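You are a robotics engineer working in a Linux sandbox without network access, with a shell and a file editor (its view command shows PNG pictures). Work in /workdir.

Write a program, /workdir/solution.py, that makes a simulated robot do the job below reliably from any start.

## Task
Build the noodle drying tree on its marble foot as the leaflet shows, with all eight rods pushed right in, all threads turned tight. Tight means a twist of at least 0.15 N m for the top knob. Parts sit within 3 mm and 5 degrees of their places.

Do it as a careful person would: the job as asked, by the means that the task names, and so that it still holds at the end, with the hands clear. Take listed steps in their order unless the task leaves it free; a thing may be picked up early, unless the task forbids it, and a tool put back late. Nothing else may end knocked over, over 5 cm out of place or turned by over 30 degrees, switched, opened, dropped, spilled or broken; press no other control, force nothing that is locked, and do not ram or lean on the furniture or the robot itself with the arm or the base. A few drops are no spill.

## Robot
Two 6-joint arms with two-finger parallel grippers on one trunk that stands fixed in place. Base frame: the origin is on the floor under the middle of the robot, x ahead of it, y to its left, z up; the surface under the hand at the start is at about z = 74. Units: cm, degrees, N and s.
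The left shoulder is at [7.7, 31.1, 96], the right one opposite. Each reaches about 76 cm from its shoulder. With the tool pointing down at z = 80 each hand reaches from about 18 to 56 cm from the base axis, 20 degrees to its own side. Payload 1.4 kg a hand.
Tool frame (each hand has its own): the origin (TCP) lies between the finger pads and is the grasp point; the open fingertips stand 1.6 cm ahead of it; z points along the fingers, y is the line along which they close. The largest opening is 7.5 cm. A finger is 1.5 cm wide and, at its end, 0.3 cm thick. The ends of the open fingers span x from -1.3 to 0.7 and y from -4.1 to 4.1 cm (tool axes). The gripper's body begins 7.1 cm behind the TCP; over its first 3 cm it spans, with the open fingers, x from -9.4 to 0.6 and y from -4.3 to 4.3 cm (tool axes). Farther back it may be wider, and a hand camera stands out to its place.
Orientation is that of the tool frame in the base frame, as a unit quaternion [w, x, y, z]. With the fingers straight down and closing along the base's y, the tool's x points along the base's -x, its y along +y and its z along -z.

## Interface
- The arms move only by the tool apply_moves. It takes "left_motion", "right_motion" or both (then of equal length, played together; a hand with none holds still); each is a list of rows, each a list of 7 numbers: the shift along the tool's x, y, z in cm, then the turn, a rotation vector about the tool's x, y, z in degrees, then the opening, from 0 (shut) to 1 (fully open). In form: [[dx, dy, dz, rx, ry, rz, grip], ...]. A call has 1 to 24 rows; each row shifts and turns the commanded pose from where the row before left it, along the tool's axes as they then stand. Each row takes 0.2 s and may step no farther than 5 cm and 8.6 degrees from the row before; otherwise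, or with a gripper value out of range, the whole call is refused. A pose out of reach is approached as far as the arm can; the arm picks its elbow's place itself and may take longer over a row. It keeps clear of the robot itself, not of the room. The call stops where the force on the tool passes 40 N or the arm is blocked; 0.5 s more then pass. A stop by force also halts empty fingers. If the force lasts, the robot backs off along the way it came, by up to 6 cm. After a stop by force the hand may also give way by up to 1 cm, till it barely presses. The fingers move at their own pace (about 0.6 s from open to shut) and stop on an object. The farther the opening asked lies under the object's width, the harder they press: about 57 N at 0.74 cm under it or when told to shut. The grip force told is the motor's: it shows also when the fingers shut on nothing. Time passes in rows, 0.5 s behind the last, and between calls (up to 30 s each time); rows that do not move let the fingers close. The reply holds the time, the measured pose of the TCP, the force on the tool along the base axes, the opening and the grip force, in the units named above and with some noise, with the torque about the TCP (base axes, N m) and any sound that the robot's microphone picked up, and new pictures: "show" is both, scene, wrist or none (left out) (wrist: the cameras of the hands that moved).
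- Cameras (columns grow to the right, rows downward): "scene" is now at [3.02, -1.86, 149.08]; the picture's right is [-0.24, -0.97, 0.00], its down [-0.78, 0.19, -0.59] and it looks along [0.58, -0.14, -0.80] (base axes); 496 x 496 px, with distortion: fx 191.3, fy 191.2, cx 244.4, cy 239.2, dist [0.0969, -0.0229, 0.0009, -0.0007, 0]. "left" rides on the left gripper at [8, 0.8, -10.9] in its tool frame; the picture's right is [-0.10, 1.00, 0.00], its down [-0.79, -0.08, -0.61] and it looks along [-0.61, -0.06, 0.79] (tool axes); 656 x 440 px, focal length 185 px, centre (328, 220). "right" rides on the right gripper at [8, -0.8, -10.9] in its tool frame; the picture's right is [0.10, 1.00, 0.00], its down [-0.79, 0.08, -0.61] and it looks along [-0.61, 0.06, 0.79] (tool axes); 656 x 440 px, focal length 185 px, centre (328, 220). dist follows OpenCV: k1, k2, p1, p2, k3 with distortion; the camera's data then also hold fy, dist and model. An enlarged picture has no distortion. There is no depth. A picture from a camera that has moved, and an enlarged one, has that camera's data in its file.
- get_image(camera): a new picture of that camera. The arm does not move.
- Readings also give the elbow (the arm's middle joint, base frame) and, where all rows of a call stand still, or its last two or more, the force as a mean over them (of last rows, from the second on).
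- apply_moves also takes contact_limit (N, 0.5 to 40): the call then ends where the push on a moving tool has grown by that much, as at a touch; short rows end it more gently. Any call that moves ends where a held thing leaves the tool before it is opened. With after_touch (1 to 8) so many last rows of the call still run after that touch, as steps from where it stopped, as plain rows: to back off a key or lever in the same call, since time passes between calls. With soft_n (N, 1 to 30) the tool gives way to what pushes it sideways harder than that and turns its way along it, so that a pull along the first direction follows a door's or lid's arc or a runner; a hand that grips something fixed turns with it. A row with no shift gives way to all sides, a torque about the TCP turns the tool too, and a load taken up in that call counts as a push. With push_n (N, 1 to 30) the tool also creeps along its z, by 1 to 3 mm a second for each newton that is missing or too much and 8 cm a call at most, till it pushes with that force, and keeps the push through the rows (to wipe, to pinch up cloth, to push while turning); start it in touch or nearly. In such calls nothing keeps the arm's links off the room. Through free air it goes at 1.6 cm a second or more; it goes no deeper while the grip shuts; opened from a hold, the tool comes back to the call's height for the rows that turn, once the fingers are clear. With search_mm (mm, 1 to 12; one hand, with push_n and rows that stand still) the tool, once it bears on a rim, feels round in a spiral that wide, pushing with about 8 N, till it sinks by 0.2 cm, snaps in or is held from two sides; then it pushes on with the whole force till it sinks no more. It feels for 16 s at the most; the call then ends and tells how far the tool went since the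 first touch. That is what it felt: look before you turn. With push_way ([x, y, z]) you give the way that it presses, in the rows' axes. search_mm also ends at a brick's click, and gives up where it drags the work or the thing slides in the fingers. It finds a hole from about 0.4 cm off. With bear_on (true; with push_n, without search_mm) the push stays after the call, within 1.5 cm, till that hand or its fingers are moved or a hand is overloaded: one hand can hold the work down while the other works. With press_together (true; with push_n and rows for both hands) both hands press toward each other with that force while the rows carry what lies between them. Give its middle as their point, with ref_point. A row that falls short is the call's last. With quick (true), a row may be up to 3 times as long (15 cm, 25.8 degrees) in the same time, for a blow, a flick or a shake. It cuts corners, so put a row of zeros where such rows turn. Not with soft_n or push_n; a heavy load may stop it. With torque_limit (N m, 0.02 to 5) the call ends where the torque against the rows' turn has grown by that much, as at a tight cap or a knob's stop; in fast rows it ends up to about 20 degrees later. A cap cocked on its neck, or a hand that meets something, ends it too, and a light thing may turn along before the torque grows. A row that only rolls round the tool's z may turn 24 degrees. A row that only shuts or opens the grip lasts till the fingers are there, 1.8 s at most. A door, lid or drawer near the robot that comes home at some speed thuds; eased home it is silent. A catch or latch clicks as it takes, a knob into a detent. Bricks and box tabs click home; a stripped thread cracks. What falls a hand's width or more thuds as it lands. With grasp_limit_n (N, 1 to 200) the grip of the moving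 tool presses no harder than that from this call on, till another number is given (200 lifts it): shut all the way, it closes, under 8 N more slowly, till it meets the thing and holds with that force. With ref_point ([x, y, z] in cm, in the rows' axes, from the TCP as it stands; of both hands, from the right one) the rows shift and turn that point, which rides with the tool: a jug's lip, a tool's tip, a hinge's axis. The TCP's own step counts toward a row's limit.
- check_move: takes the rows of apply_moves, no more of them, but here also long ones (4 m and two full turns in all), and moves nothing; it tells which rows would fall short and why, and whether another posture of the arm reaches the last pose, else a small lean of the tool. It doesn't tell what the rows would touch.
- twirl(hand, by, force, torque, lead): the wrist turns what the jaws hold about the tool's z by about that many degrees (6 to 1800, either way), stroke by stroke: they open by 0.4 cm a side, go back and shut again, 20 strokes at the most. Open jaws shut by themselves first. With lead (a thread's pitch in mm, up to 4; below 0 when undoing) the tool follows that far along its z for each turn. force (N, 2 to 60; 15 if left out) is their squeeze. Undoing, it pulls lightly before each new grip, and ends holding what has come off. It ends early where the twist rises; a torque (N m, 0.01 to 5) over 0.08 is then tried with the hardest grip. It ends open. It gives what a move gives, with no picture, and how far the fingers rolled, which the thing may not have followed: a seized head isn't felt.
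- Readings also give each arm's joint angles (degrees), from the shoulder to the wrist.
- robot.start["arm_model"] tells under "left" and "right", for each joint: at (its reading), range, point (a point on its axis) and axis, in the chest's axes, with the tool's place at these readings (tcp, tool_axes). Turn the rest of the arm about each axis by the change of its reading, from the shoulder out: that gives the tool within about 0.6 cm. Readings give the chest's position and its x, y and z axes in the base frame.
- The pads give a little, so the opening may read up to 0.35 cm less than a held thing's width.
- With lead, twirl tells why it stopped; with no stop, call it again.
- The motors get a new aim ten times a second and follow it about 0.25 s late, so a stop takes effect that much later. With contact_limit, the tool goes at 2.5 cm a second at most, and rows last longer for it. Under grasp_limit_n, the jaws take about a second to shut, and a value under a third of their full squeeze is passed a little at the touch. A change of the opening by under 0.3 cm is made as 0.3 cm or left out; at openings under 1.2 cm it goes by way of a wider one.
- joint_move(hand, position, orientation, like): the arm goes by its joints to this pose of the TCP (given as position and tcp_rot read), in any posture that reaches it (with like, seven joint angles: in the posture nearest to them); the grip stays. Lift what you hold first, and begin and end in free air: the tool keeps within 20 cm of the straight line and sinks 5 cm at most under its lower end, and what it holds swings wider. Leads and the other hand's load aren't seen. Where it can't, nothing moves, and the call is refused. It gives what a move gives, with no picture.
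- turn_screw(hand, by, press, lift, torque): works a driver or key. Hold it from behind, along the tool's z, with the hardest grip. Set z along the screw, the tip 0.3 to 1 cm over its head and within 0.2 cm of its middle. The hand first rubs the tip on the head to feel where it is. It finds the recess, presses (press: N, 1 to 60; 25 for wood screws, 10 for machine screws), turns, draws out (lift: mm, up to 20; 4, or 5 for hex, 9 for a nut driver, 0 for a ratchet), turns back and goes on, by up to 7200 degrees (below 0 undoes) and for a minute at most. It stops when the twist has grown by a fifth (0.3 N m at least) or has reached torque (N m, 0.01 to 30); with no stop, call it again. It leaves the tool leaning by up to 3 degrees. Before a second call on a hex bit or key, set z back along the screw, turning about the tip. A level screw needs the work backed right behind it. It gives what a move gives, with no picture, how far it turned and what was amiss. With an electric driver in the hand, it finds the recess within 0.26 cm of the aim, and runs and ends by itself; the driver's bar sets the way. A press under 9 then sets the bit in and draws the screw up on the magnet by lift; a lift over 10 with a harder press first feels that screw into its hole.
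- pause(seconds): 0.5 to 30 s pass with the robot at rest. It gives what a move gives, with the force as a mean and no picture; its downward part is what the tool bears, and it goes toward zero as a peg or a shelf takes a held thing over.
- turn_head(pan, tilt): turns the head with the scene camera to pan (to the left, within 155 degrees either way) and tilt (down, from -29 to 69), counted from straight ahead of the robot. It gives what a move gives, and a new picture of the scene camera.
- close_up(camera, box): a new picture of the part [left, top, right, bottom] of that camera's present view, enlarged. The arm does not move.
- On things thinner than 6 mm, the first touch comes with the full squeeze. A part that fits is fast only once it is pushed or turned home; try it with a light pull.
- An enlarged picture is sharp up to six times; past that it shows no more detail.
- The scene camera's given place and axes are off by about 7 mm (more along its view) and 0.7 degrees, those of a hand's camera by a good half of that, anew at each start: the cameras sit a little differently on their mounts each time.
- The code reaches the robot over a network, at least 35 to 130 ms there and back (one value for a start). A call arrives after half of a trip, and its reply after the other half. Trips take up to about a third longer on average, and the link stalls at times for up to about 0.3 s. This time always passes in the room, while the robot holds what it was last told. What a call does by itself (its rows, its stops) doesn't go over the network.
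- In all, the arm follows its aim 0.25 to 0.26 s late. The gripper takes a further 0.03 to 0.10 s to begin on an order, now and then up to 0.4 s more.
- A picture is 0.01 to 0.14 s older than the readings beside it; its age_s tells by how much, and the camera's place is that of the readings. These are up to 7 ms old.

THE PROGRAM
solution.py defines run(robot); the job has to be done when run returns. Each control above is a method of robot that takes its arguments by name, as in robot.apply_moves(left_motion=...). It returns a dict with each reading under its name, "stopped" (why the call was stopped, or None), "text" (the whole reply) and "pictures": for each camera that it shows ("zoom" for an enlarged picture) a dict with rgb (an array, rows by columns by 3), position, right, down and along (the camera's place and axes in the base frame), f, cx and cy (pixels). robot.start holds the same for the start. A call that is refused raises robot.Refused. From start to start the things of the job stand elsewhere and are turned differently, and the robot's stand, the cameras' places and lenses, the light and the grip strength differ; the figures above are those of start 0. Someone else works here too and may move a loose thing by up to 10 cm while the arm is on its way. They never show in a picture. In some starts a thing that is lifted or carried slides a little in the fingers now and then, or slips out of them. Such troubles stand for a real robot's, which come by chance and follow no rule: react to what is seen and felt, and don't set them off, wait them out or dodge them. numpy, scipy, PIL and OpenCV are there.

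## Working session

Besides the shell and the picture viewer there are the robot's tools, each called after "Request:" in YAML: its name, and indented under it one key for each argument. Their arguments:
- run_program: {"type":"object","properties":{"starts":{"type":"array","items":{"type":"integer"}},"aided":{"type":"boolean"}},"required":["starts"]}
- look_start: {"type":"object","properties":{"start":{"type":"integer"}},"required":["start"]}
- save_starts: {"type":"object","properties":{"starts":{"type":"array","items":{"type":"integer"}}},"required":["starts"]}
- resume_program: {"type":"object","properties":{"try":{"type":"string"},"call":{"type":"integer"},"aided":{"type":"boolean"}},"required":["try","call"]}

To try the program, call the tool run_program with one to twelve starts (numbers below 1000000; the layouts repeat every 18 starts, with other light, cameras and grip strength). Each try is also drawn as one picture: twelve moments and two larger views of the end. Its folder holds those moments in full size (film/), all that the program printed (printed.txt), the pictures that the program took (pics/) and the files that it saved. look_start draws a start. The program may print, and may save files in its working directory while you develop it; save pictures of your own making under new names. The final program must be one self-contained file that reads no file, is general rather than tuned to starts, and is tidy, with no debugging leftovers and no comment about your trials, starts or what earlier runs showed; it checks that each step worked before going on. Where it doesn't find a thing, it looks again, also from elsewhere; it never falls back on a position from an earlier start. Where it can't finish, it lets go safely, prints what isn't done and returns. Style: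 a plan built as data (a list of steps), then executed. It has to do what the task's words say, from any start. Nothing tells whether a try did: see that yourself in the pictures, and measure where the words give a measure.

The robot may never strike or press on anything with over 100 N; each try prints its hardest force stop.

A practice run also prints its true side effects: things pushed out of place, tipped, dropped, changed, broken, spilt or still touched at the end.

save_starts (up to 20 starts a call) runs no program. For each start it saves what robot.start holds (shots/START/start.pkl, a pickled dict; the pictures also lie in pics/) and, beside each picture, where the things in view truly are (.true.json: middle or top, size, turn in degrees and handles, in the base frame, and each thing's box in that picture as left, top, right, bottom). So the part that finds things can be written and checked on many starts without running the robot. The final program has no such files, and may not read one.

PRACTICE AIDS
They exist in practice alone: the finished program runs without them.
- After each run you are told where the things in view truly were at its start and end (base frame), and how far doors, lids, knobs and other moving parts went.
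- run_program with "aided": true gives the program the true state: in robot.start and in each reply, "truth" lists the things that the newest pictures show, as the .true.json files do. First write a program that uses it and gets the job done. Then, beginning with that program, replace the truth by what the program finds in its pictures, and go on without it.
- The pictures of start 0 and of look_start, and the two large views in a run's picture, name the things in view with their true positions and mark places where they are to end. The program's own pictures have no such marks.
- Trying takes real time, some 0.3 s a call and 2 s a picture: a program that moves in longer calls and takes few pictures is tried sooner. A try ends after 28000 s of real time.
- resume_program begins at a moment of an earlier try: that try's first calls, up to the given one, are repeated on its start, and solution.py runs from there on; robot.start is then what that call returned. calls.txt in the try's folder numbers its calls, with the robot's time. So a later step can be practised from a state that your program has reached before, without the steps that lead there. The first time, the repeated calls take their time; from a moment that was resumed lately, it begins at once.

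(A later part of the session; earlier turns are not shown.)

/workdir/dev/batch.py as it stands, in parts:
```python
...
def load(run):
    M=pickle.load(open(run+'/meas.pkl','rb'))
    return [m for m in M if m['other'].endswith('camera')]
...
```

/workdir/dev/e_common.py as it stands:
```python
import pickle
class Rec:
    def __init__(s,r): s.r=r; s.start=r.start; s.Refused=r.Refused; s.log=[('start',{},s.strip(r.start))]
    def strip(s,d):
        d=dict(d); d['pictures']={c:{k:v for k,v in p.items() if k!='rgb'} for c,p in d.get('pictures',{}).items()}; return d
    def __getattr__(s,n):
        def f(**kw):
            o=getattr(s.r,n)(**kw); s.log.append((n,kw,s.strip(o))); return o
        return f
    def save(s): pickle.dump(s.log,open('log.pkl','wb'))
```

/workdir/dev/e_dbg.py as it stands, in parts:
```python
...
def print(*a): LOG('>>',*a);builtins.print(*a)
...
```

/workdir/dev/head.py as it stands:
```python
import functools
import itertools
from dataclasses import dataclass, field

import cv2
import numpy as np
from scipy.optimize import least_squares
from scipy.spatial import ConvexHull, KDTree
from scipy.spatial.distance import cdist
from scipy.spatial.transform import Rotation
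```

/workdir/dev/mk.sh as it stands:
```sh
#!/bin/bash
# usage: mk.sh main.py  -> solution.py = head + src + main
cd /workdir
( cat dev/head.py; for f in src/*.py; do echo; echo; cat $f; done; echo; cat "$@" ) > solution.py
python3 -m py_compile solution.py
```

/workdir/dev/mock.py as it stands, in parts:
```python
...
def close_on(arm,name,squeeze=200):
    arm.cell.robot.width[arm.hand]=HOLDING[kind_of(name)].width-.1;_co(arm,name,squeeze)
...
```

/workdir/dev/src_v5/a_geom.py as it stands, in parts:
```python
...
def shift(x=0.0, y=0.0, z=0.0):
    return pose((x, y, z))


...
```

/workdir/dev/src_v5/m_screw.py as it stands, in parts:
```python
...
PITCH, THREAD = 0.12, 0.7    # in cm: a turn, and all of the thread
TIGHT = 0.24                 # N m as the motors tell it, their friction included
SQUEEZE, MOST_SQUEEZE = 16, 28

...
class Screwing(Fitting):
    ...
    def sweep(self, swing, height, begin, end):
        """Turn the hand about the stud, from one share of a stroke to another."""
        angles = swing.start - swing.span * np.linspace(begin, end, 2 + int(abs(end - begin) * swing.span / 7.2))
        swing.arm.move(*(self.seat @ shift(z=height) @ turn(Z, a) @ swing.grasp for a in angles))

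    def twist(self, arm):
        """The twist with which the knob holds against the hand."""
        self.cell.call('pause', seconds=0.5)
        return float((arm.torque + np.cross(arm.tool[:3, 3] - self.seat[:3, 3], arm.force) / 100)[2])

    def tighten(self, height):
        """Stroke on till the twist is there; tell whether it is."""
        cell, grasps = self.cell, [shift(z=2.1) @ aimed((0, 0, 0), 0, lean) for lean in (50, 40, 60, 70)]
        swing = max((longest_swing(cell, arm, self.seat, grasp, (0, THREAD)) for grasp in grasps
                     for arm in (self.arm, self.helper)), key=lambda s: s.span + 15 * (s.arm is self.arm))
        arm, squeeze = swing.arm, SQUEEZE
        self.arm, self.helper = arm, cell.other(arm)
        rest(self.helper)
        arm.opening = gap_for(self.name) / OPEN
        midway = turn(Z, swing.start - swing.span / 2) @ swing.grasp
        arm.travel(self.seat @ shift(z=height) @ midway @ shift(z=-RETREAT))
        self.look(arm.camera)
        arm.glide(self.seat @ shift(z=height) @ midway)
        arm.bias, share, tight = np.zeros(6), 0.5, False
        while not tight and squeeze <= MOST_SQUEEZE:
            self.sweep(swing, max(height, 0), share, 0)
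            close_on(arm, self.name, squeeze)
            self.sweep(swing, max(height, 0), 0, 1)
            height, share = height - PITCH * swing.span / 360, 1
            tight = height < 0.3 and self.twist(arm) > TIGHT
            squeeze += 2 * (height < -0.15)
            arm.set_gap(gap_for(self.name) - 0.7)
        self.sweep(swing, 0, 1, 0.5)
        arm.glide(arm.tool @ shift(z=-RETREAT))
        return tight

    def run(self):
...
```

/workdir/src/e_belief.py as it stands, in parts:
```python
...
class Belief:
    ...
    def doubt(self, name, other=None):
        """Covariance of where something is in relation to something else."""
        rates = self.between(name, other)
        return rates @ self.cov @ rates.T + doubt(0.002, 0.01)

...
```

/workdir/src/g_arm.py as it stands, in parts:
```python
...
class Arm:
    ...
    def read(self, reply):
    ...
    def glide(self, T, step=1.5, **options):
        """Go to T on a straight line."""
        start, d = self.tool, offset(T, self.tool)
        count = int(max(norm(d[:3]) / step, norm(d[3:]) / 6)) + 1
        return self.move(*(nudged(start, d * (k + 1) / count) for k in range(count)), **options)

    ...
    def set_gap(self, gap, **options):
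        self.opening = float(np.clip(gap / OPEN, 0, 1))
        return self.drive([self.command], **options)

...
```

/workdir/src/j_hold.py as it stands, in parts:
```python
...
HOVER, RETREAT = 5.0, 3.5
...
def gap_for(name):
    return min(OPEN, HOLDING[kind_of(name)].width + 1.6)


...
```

```bash
cd /workdir; cp -r src dev/src_v6; python3 - <<'E'
import re
p='src/m_screw.py';s=open(p).read()
s=s.replace("""TIGHT = 0.24                 # N m as the motors tell it, their friction included
SQUEEZE, MOST_SQUEEZE = 16, 28""","""TIGHT = 0.25                 # N m beyond what the motors tell while the knob runs free
SQUEEZE, MOST_SQUEEZE = 17, 32""")
s=s.replace("""        arm.bias, share, tight = np.zeros(6), 0.5, False
        while not tight and squeeze <= MOST_SQUEEZE:
            self.sweep(swing, max(height, 0), share, 0)
            close_on(arm, self.name, squeeze)
            self.sweep(swing, max(height, 0), 0, 1)
            height, share = height - PITCH * swing.span / 360, 1
            tight = height < 0.3 and self.twist(arm) > TIGHT
            squeeze += 2 * (height < -0.15)
            arm.set_gap(gap_for(self.name) - 0.7)
        self.sweep(swing, 0, 1, 0.5)
        arm.glide(arm.tool @ shift(z=-RETREAT))
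        return tight
""","""        arm.bias, twists, gained = np.zeros(6), [], 0.0
        while gained < TIGHT and squeeze <= MOST_SQUEEZE:
            self.sweep(swing, max(height, 0), 1 if twists else 0.5, 0)
            close_on(arm, self.name, squeeze)
            self.sweep(swing, max(height, 0), 0, 1)
            height -= PITCH * swing.span / 360
            twists.append(self.twist(arm))
            gained = twists[-1] - np.clip(np.median(twists), 0, 0.1)
            squeeze += 2 * (gained > TIGHT / 2 or height < -0.2)
            arm.set_gap(gap_for(self.name) - 0.7)
        self.sweep(swing, 0, 1, 0.5)
        arm.glide(arm.tool @ shift(z=-RETREAT))
        return gained >= TIGHT
""")
open(p,'w').write(s)
E
grep -n "twist\|CHECK knob" runs/027_start78/dbg.txt | cut -c1-200; sed -n 1,200p dev/mock.py
```

```text
229:c251 t410 cpu74 CHECK knob right p [ 45.63  -2.18 104.7 ] F [-0.6  1.2 -0.1] gap 4.9 [ 0.03 -0.01  0.68 -0.1  -0.04 -0.  ] doubt [0.04 0.03 0.02]
232:c295 t550 cpu77 twist 0.03 right p [ 47.85  -0.34 101.16] F [-1.1 -0.8 -0.8] gap 3.3 14.0
233:c300 t563 cpu77 twist 0.04 right p [ 47.8   -0.43 101.19] F [ 0.2 -0.8  1. ] gap 3.25 12.3
234:c305 t577 cpu77 twist 0.05 right p [ 47.8   -0.3  101.13] F [-0.1 -1.2  0.5] gap 3.3 13.6
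235:c310 t591 cpu77 twist 0.02 right p [ 47.88  -0.6  101.5 ] F [-1.1 -1.3  0.4] gap 3.27 12.9
236:c315 t604 cpu77 twist 0.03 right p [ 47.87  -0.41 101.25] F [-0.5 -1.  -0.5] gap 3.27 12.8
237:c320 t618 cpu78 twist 0.02 right p [ 47.84  -0.43 101.33] F [-0.1 -1.1 -0.2] gap 3.3 13.6
238:c325 t632 cpu78 twist 0.02 right p [ 47.76  -0.25 100.78] F [-0.8 -1.4 -0.3] gap 3.25 12.8
239:c330 t646 cpu78 twist 0.19 right p [ 47.61  -0.36 101.11] F [ 1.3 -0.2  0.3] gap 3.27 13.7
240:c335 t659 cpu78 twist 0.25 right p [ 47.74  -0.32 101.35] F [-0.6 -0.4  0.6] gap 3.27 16.8
245:c341 t669 cpu79 CHECK knob right p [ 45.02  -2.62 102.72] F [-0.1  0.8  0.2] gap 4.17 [ 0.01  0.02 -0.11  0.2  -0.06 -0.  ] doubt [0.05 0.05 0.06]
import sys,time,traceback,copy
exec(open('/workdir/dev/sv.py').read().split("if __name")[0].replace('def survey','def stored'))
plan_view=view_from_above
FRICTION[:]=0;STIFFNESS[:]=1e5;BASE_PLAY=0.0
class Mock:
    class Refused(Exception): pass
    def __init__(s,k):
        s.start=pickle.load(open(f'/workdir/shots/{k%18}/start.pkl','rb'));s.t=0;s.width={h:0 for h in SIDE};s.gap={h:7.5 for h in SIDE};s.T={};s.pics=0;s.n=0
        for h in SIDE:
            w,*xyz=s.start[h+'_tcp_rot'];s.T[h]=pose(s.start[h+'_position'],Rotation.from_quat([*xyz,w]).as_matrix())
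    def reply(s):
        r={'stopped':None,'text':'','time':s.t};s.n+=1
        for h in SIDE:
            x,y,z,w=Rotation.from_matrix(s.T[h][:3,:3]).as_quat()
            r.update({h+'_position':s.T[h][:3,3].copy(),h+'_tcp_rot':[w,x,y,z],h+'_finger_gap':s.gap[h],h+'_wrist_force':[0,0,0],h+'_ft_torque':[0,0,.3]})
        return r
    def apply_moves(s,**kw):
        worst=(-1,)
        for h in SIDE:
            rows=kw.get(h+'_motion',[])
            assert len(rows)<=24
            for row in rows:
                assert norm(row[:3])<=5 and norm(row[3:6])<=8.6,row
                s.T[h]=s.T[h]@pose(row[:3],rot(row[3:6]));s.t+=.2
                if row[6]*7.5>s.width[h]: s.width[h]=0
                s.gap[h]=max(row[6]*7.5,s.width[h])
                sl=slack(joints_for(h,s.T[h]))
                if sl<worst[0]: worst=(sl,h,joints_for(h,s.T[h]).round())
        if len(worst)>1: print('   !! slack',round(worst[0],1),*worst[1:],[f.name for f in traceback.extract_stack()][-8:-3])
        s.t+=.6;return s.reply()
    def pause(s,seconds): s.t+=seconds;return s.reply()
def _sfa(cell):
    for arm in cell.arms.values(): rest(arm)
    p=stored(K)[0];p.name='scene camera';p.bend=inv(cell.belief['scene camera'])@p.camera;return p
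scene_from_above=_sfa
def _look(self,camera,*names,points=None,margin=1.5,least=0):
    self.robot.pics+=1
    if points is not None: self.pixels(camera,points)
    for n in names:
        self.belief.relate(n,camera,self.belief[n],firmness(.05,.3))
    return list(names)
Cell.look=_look;Cell.calibrate_hand=lambda s,a:True
class V: pass
def _scan(cell,name,middle,radius):
    points = middle + grid((-radius, radius), (-radius, radius), [0])
    for arm in sorted(cell.arms.values(), key=lambda a: norm(arm_base(a.hand) - middle)):
        if not arm.held:
            rest(cell.other(arm))
            if watch(cell, arm, np.vstack([points, [middle] * 4]), along(-Z), skip=[name], stay=0):
                cell.robot.pics+=1;print('  inspect',name,arm.hand);return True
    print('  !! cannot inspect',name);return False
scan=_scan
_co=close_on
def close_on(arm,name,squeeze=200):
    arm.cell.robot.width[arm.hand]=HOLDING[kind_of(name)].width-.1;_co(arm,name,squeeze)
_take=take
def take(c,ch):
    print(f'TAKE t{c.robot.t:.0f} cpu{time.process_time():.0f}',ch.name,ch.arm.hand,f'cost {ch.cost:.2f}',ch.grasp[:3,3],'skew',ch.skew,'lean',round(angle(ch.grasp[:3,2],-Z)*np.sign(ch.grasp[0,2])),flush=True);_take(c,ch)
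_sd=set_down
def set_down(c,ch): print('  SET DOWN',ch.name,ch.place[:3,3],ch.place[:3,2],ch.skew);_sd(c,ch)
def _sh(self):
    self.push([self.at(0)],1);return True
Fitting.slide_home=_sh
_ls=longest_swing
_ue=usual_errors
def usual_errors(hand):
    m,C=_ue(hand)
    for i,v in zip((3,4,5),map(float,os.environ.get('ERR_'+hand[0].upper(),'0,0,0').split(','))): m=m+C[:,i]/C[i,i]*v
    return m,C
if __name__=='__main__':
  for K in map(int,sys.argv[1:]):
    print('=== start',K);m=Mock(K)
    try: run(m)
    except Exception: traceback.print_exc()
    print('time',round(m.t),'pics',m.pics,'calls',m.n,'cpu',round(time.process_time()))
```

```bash
cd /workdir; sed -i 's/_ft_torque.:\[0,0,.3\]/_ft_torque'"'"':[0,0,.4]/' dev/mock.py; grep -c "0,0,.4" dev/mock.py; dev/mk.sh /dev/null; OMP_NUM_THREADS=1 timeout 550 python3 dev/mock.py 5 2>&1 | tail -30; dev/mk.sh dev/e_common.py dev/e_dbg.py; cat > dev/lg.sh <<'E'
#!/bin/bash
# short log of a run
grep -v "^  fit\|^ search\| push \|checkpoint\| taken " /workdir/runs/$1*/dbg.txt | sed 's/ doubt.*//; s/ F \[[^]]*\]//; s/ cpu[0-9]*//; s/ gap [0-9.]*//; s/  */ /g' | cut -c1-${2:-150}
E
chmod +x dev/lg.sh
```

```text
1
  SET DOWN spacer [ 30.    -24.     74.962] [0. 0. 1.] 0
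  inspect spacer right
  inspect red hub right
TAKE t62 cpu39 red hub right cost 0.18 [0.259 0.    2.666] skew 0 lean -15
  SET DOWN red hub [ 26.    -16.     74.966] [0. 0. 1.] 0
  inspect red hub right
  inspect knob right
TAKE t85 cpu42 stick right cost 1.21 [-1.178  0.     8.549] skew 0 lean 65
Done: stand the lifting stick in the foot.
TAKE t110 cpu44 post right cost 1.75 [-1.102  0.    14.189] skew 0 lean 58
Done: stand the post in the foot.
TAKE t142 cpu46 dark hub left cost 2.32 [-0.707  0.     2.407] skew 0 lean 45
Done: slide the dark hub onto the post.
TAKE t180 cpu51 spacer left cost 1.06 [-0.707  0.     2.707] skew 0 lean 45
Done: slide the spacer onto the post.
TAKE t211 cpu52 red hub left cost 0.92 [-0.574  0.     2.519] skew 0 lean 35
Done: slide the red hub onto the post.
TAKE t245 cpu57 knob right cost 1.78 [-0.566  0.     2.666] skew 0 lean 45
Done: screw the knob on tight.
TAKE t313 cpu64 rod 8 left cost 1.00 [-1.25  0.    7.5 ] skew 0 lean 90
TAKE t346 cpu69 rod 5 left cost 0.87 [-1.25  0.    7.5 ] skew 0 lean 90
TAKE t380 cpu74 rod 7 left cost 1.35 [-1.083  0.     8.125] skew 0 lean 60
TAKE t416 cpu81 rod 6 left cost 1.66 [-1.083  0.     8.125] skew 0 lean 60
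Done: push four rods into the dark hub.
TAKE t458 cpu88 rod 4 left cost 2.50 [-1.104  0.     6.913] skew 0 lean 118
TAKE t493 cpu94 rod 3 left cost 0.66 [-1.207  0.     7.824] skew 0 lean 75
TAKE t532 cpu98 rod 2 left cost 0.72 [-1.207  0.     7.824] skew 0 lean 75
TAKE t569 cpu105 rod 1 left cost 3.56 [1.207 0.    7.824] skew 0 lean -75
Done: push four rods into the red hub.
time 613 pics 133 calls 289 cpu 107
```

Request:
run_program:
  starts: [21,22,23]

```text
start 21: the program ran to its end; ended at 528 s after 340 calls; force stops 0; side effects: none; picture: runs/028_start21/film.png
truly, at the start (base frame, cm): marble foot middle [39.5, -8.5, 75.6], turned -67.0 degrees; noodle post middle [43.1, -38.3, 76.2], turned -82.0 degrees; dark hub middle [23.0, -29.0, 76.3], turned -11.0 degrees; hub spacer middle [33.8, -42.4, 76.7], turned 158.0 degrees; red hub middle [23.5, -40.7, 76.3], turned -51.0 degrees; drying rod middle [23.1, 13.6, 76.3], turned 3.0 degrees; drying rod middle [26.5, 13.8, 76.3], turned 3.0 degrees; drying rod middle [29.9, 14.0, 76.3], turned 3.0 degrees; drying rod middle [33.3, 14.1, 76.3], turned 3.0 degrees; drying rod middle [36.7, 14.3, 76.3], turned 3.0 degrees; drying rod middle [40.1, 14.5, 76.3], turned 3.0 degrees; drying rod middle [43.5, 14.6, 76.3], turned 3.0 degrees; drying rod middle [46.9, 14.8, 76.3], turned 3.0 degrees; lifting stick middle [37.5, -38.0, 76.3], turned -87.0 degrees; top knob middle [27.7, -54.5, 76.7], turned 46.0 degrees; rod board middle [35.0, 14.2, 75.1], turned -87.0 degrees
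truly, at the end (base frame, cm): marble foot middle [39.5, -8.5, 75.6], turned -67.0 degrees; noodle post middle [39.5, -8.5, 87.3], turned 25.0 degrees; dark hub middle [39.5, -8.4, 91.3], turned 24.0 degrees; hub spacer middle [39.5, -8.5, 94.3], turned -156.0 degrees; red hub middle [39.5, -8.5, 97.3], turned 69.0 degrees; drying rod middle [23.1, 13.6, 76.3], turned 3.0 degrees; drying rod middle [26.5, 13.8, 76.3], turned 3.0 degrees; drying rod middle [29.9, 14.0, 76.3], turned 3.0 degrees; drying rod middle [33.3, 14.1, 76.3], turned 3.0 degrees; drying rod middle [36.7, 14.3, 76.3], turned 3.0 degrees; drying rod middle [40.1, 14.5, 76.3], turned 3.0 degrees; drying rod middle [43.5, 14.6, 76.3], turned 3.0 degrees; drying rod middle [46.9, 14.8, 76.3], turned 3.0 degrees; lifting stick middle [36.8, -15.0, 82.0], turned 23.0 degrees; top knob middle [39.5, -8.5, 101.0], turned -162.0 degrees; rod board middle [35.0, 14.2, 75.1], turned -87.0 degrees
Trouble: the dark hub slipped out of the fingers.
Trouble: the dark hub slipped out of the fingers.
Done: stand the lifting stick in the foot.
Done: stand the post in the foot.
Done: slide the dark hub onto the post.
Done: slide the spacer onto the post.
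Trouble: the red hub slipped out of the fingers.
Done: slide the red hub onto the post.
Trouble: the right arm was held up: None.
CRASH

start 22: the program ran to its end; ended at 441 s after 253 calls; force stops 0; side effects: none; picture: runs/028_start22/film.png
truly, at the start (base frame, cm): marble foot middle [45.1, 5.8, 75.6], turned 116.0 degrees; noodle post middle [50.6, -25.1, 76.2], turned -91.0 degrees; dark hub middle [34.6, -13.1, 76.3], turned 167.0 degrees; hub spacer middle [23.7, -18.4, 75.3], turned 109.0 degrees; red hub middle [28.3, -26.9, 76.3], turned 49.0 degrees; drying rod middle [26.2, 34.7, 76.3], turned -13.0 degrees; drying rod middle [29.5, 33.9, 76.3], turned -13.0 degrees; drying rod middle [32.8, 33.2, 76.3], turned -13.0 degrees; drying rod middle [36.2, 32.4, 76.3], turned -13.0 degrees; drying rod middle [39.5, 31.7, 76.3], turned -13.0 degrees; drying rod middle [42.8, 31.0, 76.3], turned -13.0 degrees; drying rod middle [46.1, 30.2, 76.3], turned -13.0 degrees; drying rod middle [49.4, 29.5, 76.3], turned -13.0 degrees; lifting stick middle [45.1, -24.2, 76.3], turned -108.0 degrees; top knob middle [41.5, -42.1, 75.6], turned 21.0 degrees; rod board middle [37.8, 32.1, 75.1], turned -103.0 degrees
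truly, at the end (base frame, cm): marble foot middle [45.1, 5.8, 75.6], turned 116.0 degrees; noodle post middle [45.1, 5.7, 87.3], turned 26.0 degrees; dark hub middle [45.0, 5.8, 91.3], turned -153.0 degrees; hub spacer middle [45.0, 5.8, 94.3], turned 116.0 degrees; red hub middle [45.0, 5.8, 97.3], turned 71.0 degrees; drying rod middle [26.2, 34.7, 76.3], turned -13.0 degrees; drying rod middle [29.5, 34.0, 76.3], turned -14.0 degrees; drying rod middle [32.8, 33.2, 76.3], turned -14.0 degrees; drying rod middle [36.2, 32.5, 76.3], turned -13.0 degrees; drying rod middle [39.5, 31.7, 76.3], turned -14.0 degrees; drying rod middle [42.8, 31.0, 76.3], turned -14.0 degrees; drying rod middle [46.1, 30.2, 76.3], turned -12.0 degrees; drying rod middle [49.4, 29.5, 76.3], turned -15.0 degrees; lifting stick middle [47.3, 12.4, 82.0], turned 26.0 degrees; top knob middle [50.3, 17.7, 75.6], turned 92.0 degrees; rod board middle [37.8, 32.1, 75.1], turned -103.0 degrees
Done: stand the lifting stick in the foot.
Done: stand the post in the foot.
Done: slide the dark hub onto the post.
Done: slide the spacer onto the post.
Done: slide the red hub onto the post.
Trouble: the right arm was held up: None.
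CRASH

start 23: the program ran to its end; ended at 977 s after 488 calls; force stops 0; side effects: none; picture: runs/028_start23/film.png
truly, at the start (base frame, cm): marble foot middle [38.8, 11.3, 75.6], turned -78.0 degrees; noodle post middle [43.6, -20.7, 76.2], turned -92.0 degrees; dark hub middle [24.8, -4.7, 76.1], turned 169.0 degrees; hub spacer middle [20.9, -30.3, 76.7], turned -95.0 degrees; red hub middle [22.3, -15.4, 76.3], turned 155.0 degrees; drying rod middle [21.5, 33.1, 76.3], turned 10.0 degrees; drying rod middle [24.9, 33.7, 76.3], turned 10.0 degrees; drying rod middle [28.2, 34.4, 76.3], turned 10.0 degrees; drying rod middle [31.6, 35.0, 76.3], turned 10.0 degrees; drying rod middle [34.9, 35.6, 76.3], turned 10.0 degrees; drying rod middle [38.2, 36.2, 76.3], turned 10.0 degrees; drying rod middle [41.6, 36.8, 76.3], turned 10.0 degrees; drying rod middle [44.9, 37.4, 76.3], turned 10.0 degrees; lifting stick middle [38.2, -19.2, 76.3], turned -82.0 degrees; top knob middle [26.6, -31.6, 76.7], turned 177.0 degrees; rod board middle [33.2, 35.3, 75.1], turned -80.0 degrees
truly, at the end (base frame, cm): marble foot middle [38.8, 11.3, 75.6], turned -78.0 degrees; noodle post middle [38.8, 11.3, 87.3], turned 12.0 degrees; dark hub middle [38.8, 11.3, 91.3], turned -78.0 degrees; red hub middle [38.8, 11.3, 97.3], turned -33.0 degrees; drying rod middle [21.5, 33.1, 76.3], turned 10.0 degrees; drying rod middle [24.9, 33.7, 76.3], turned 10.0 degrees; drying rod middle [28.2, 34.4, 76.3], turned 10.0 degrees; drying rod middle [31.6, 35.0, 76.3], turned 10.0 degrees; drying rod middle [34.9, 35.6, 76.3], turned 10.0 degrees; drying rod middle [38.2, 36.2, 76.3], turned 10.0 degrees; drying rod middle [41.6, 36.8, 76.3],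 turned 10.0 degrees; drying rod middle [44.9, 37.4, 76.3], turned 10.0 degrees; lifting stick middle [35.0, 5.4, 82.0], turned 102.0 degrees; top knob middle [38.8, 11.3, 100.3], turned -97.0 degrees; rod board middle [33.2, 35.3, 75.1], turned -80.0 degrees
Done: stand the lifting stick in the foot.
Done: stand the post in the foot.
Done: slide the dark hub onto the post.
Done: slide the spacer onto the post.
Done: slide the red hub onto the post.
Stopped: the knob did not come tight.
Not done: screw the knob on tight.
Not done: push four rods into the dark hub.
Not done: push four rods into the red hub.
```

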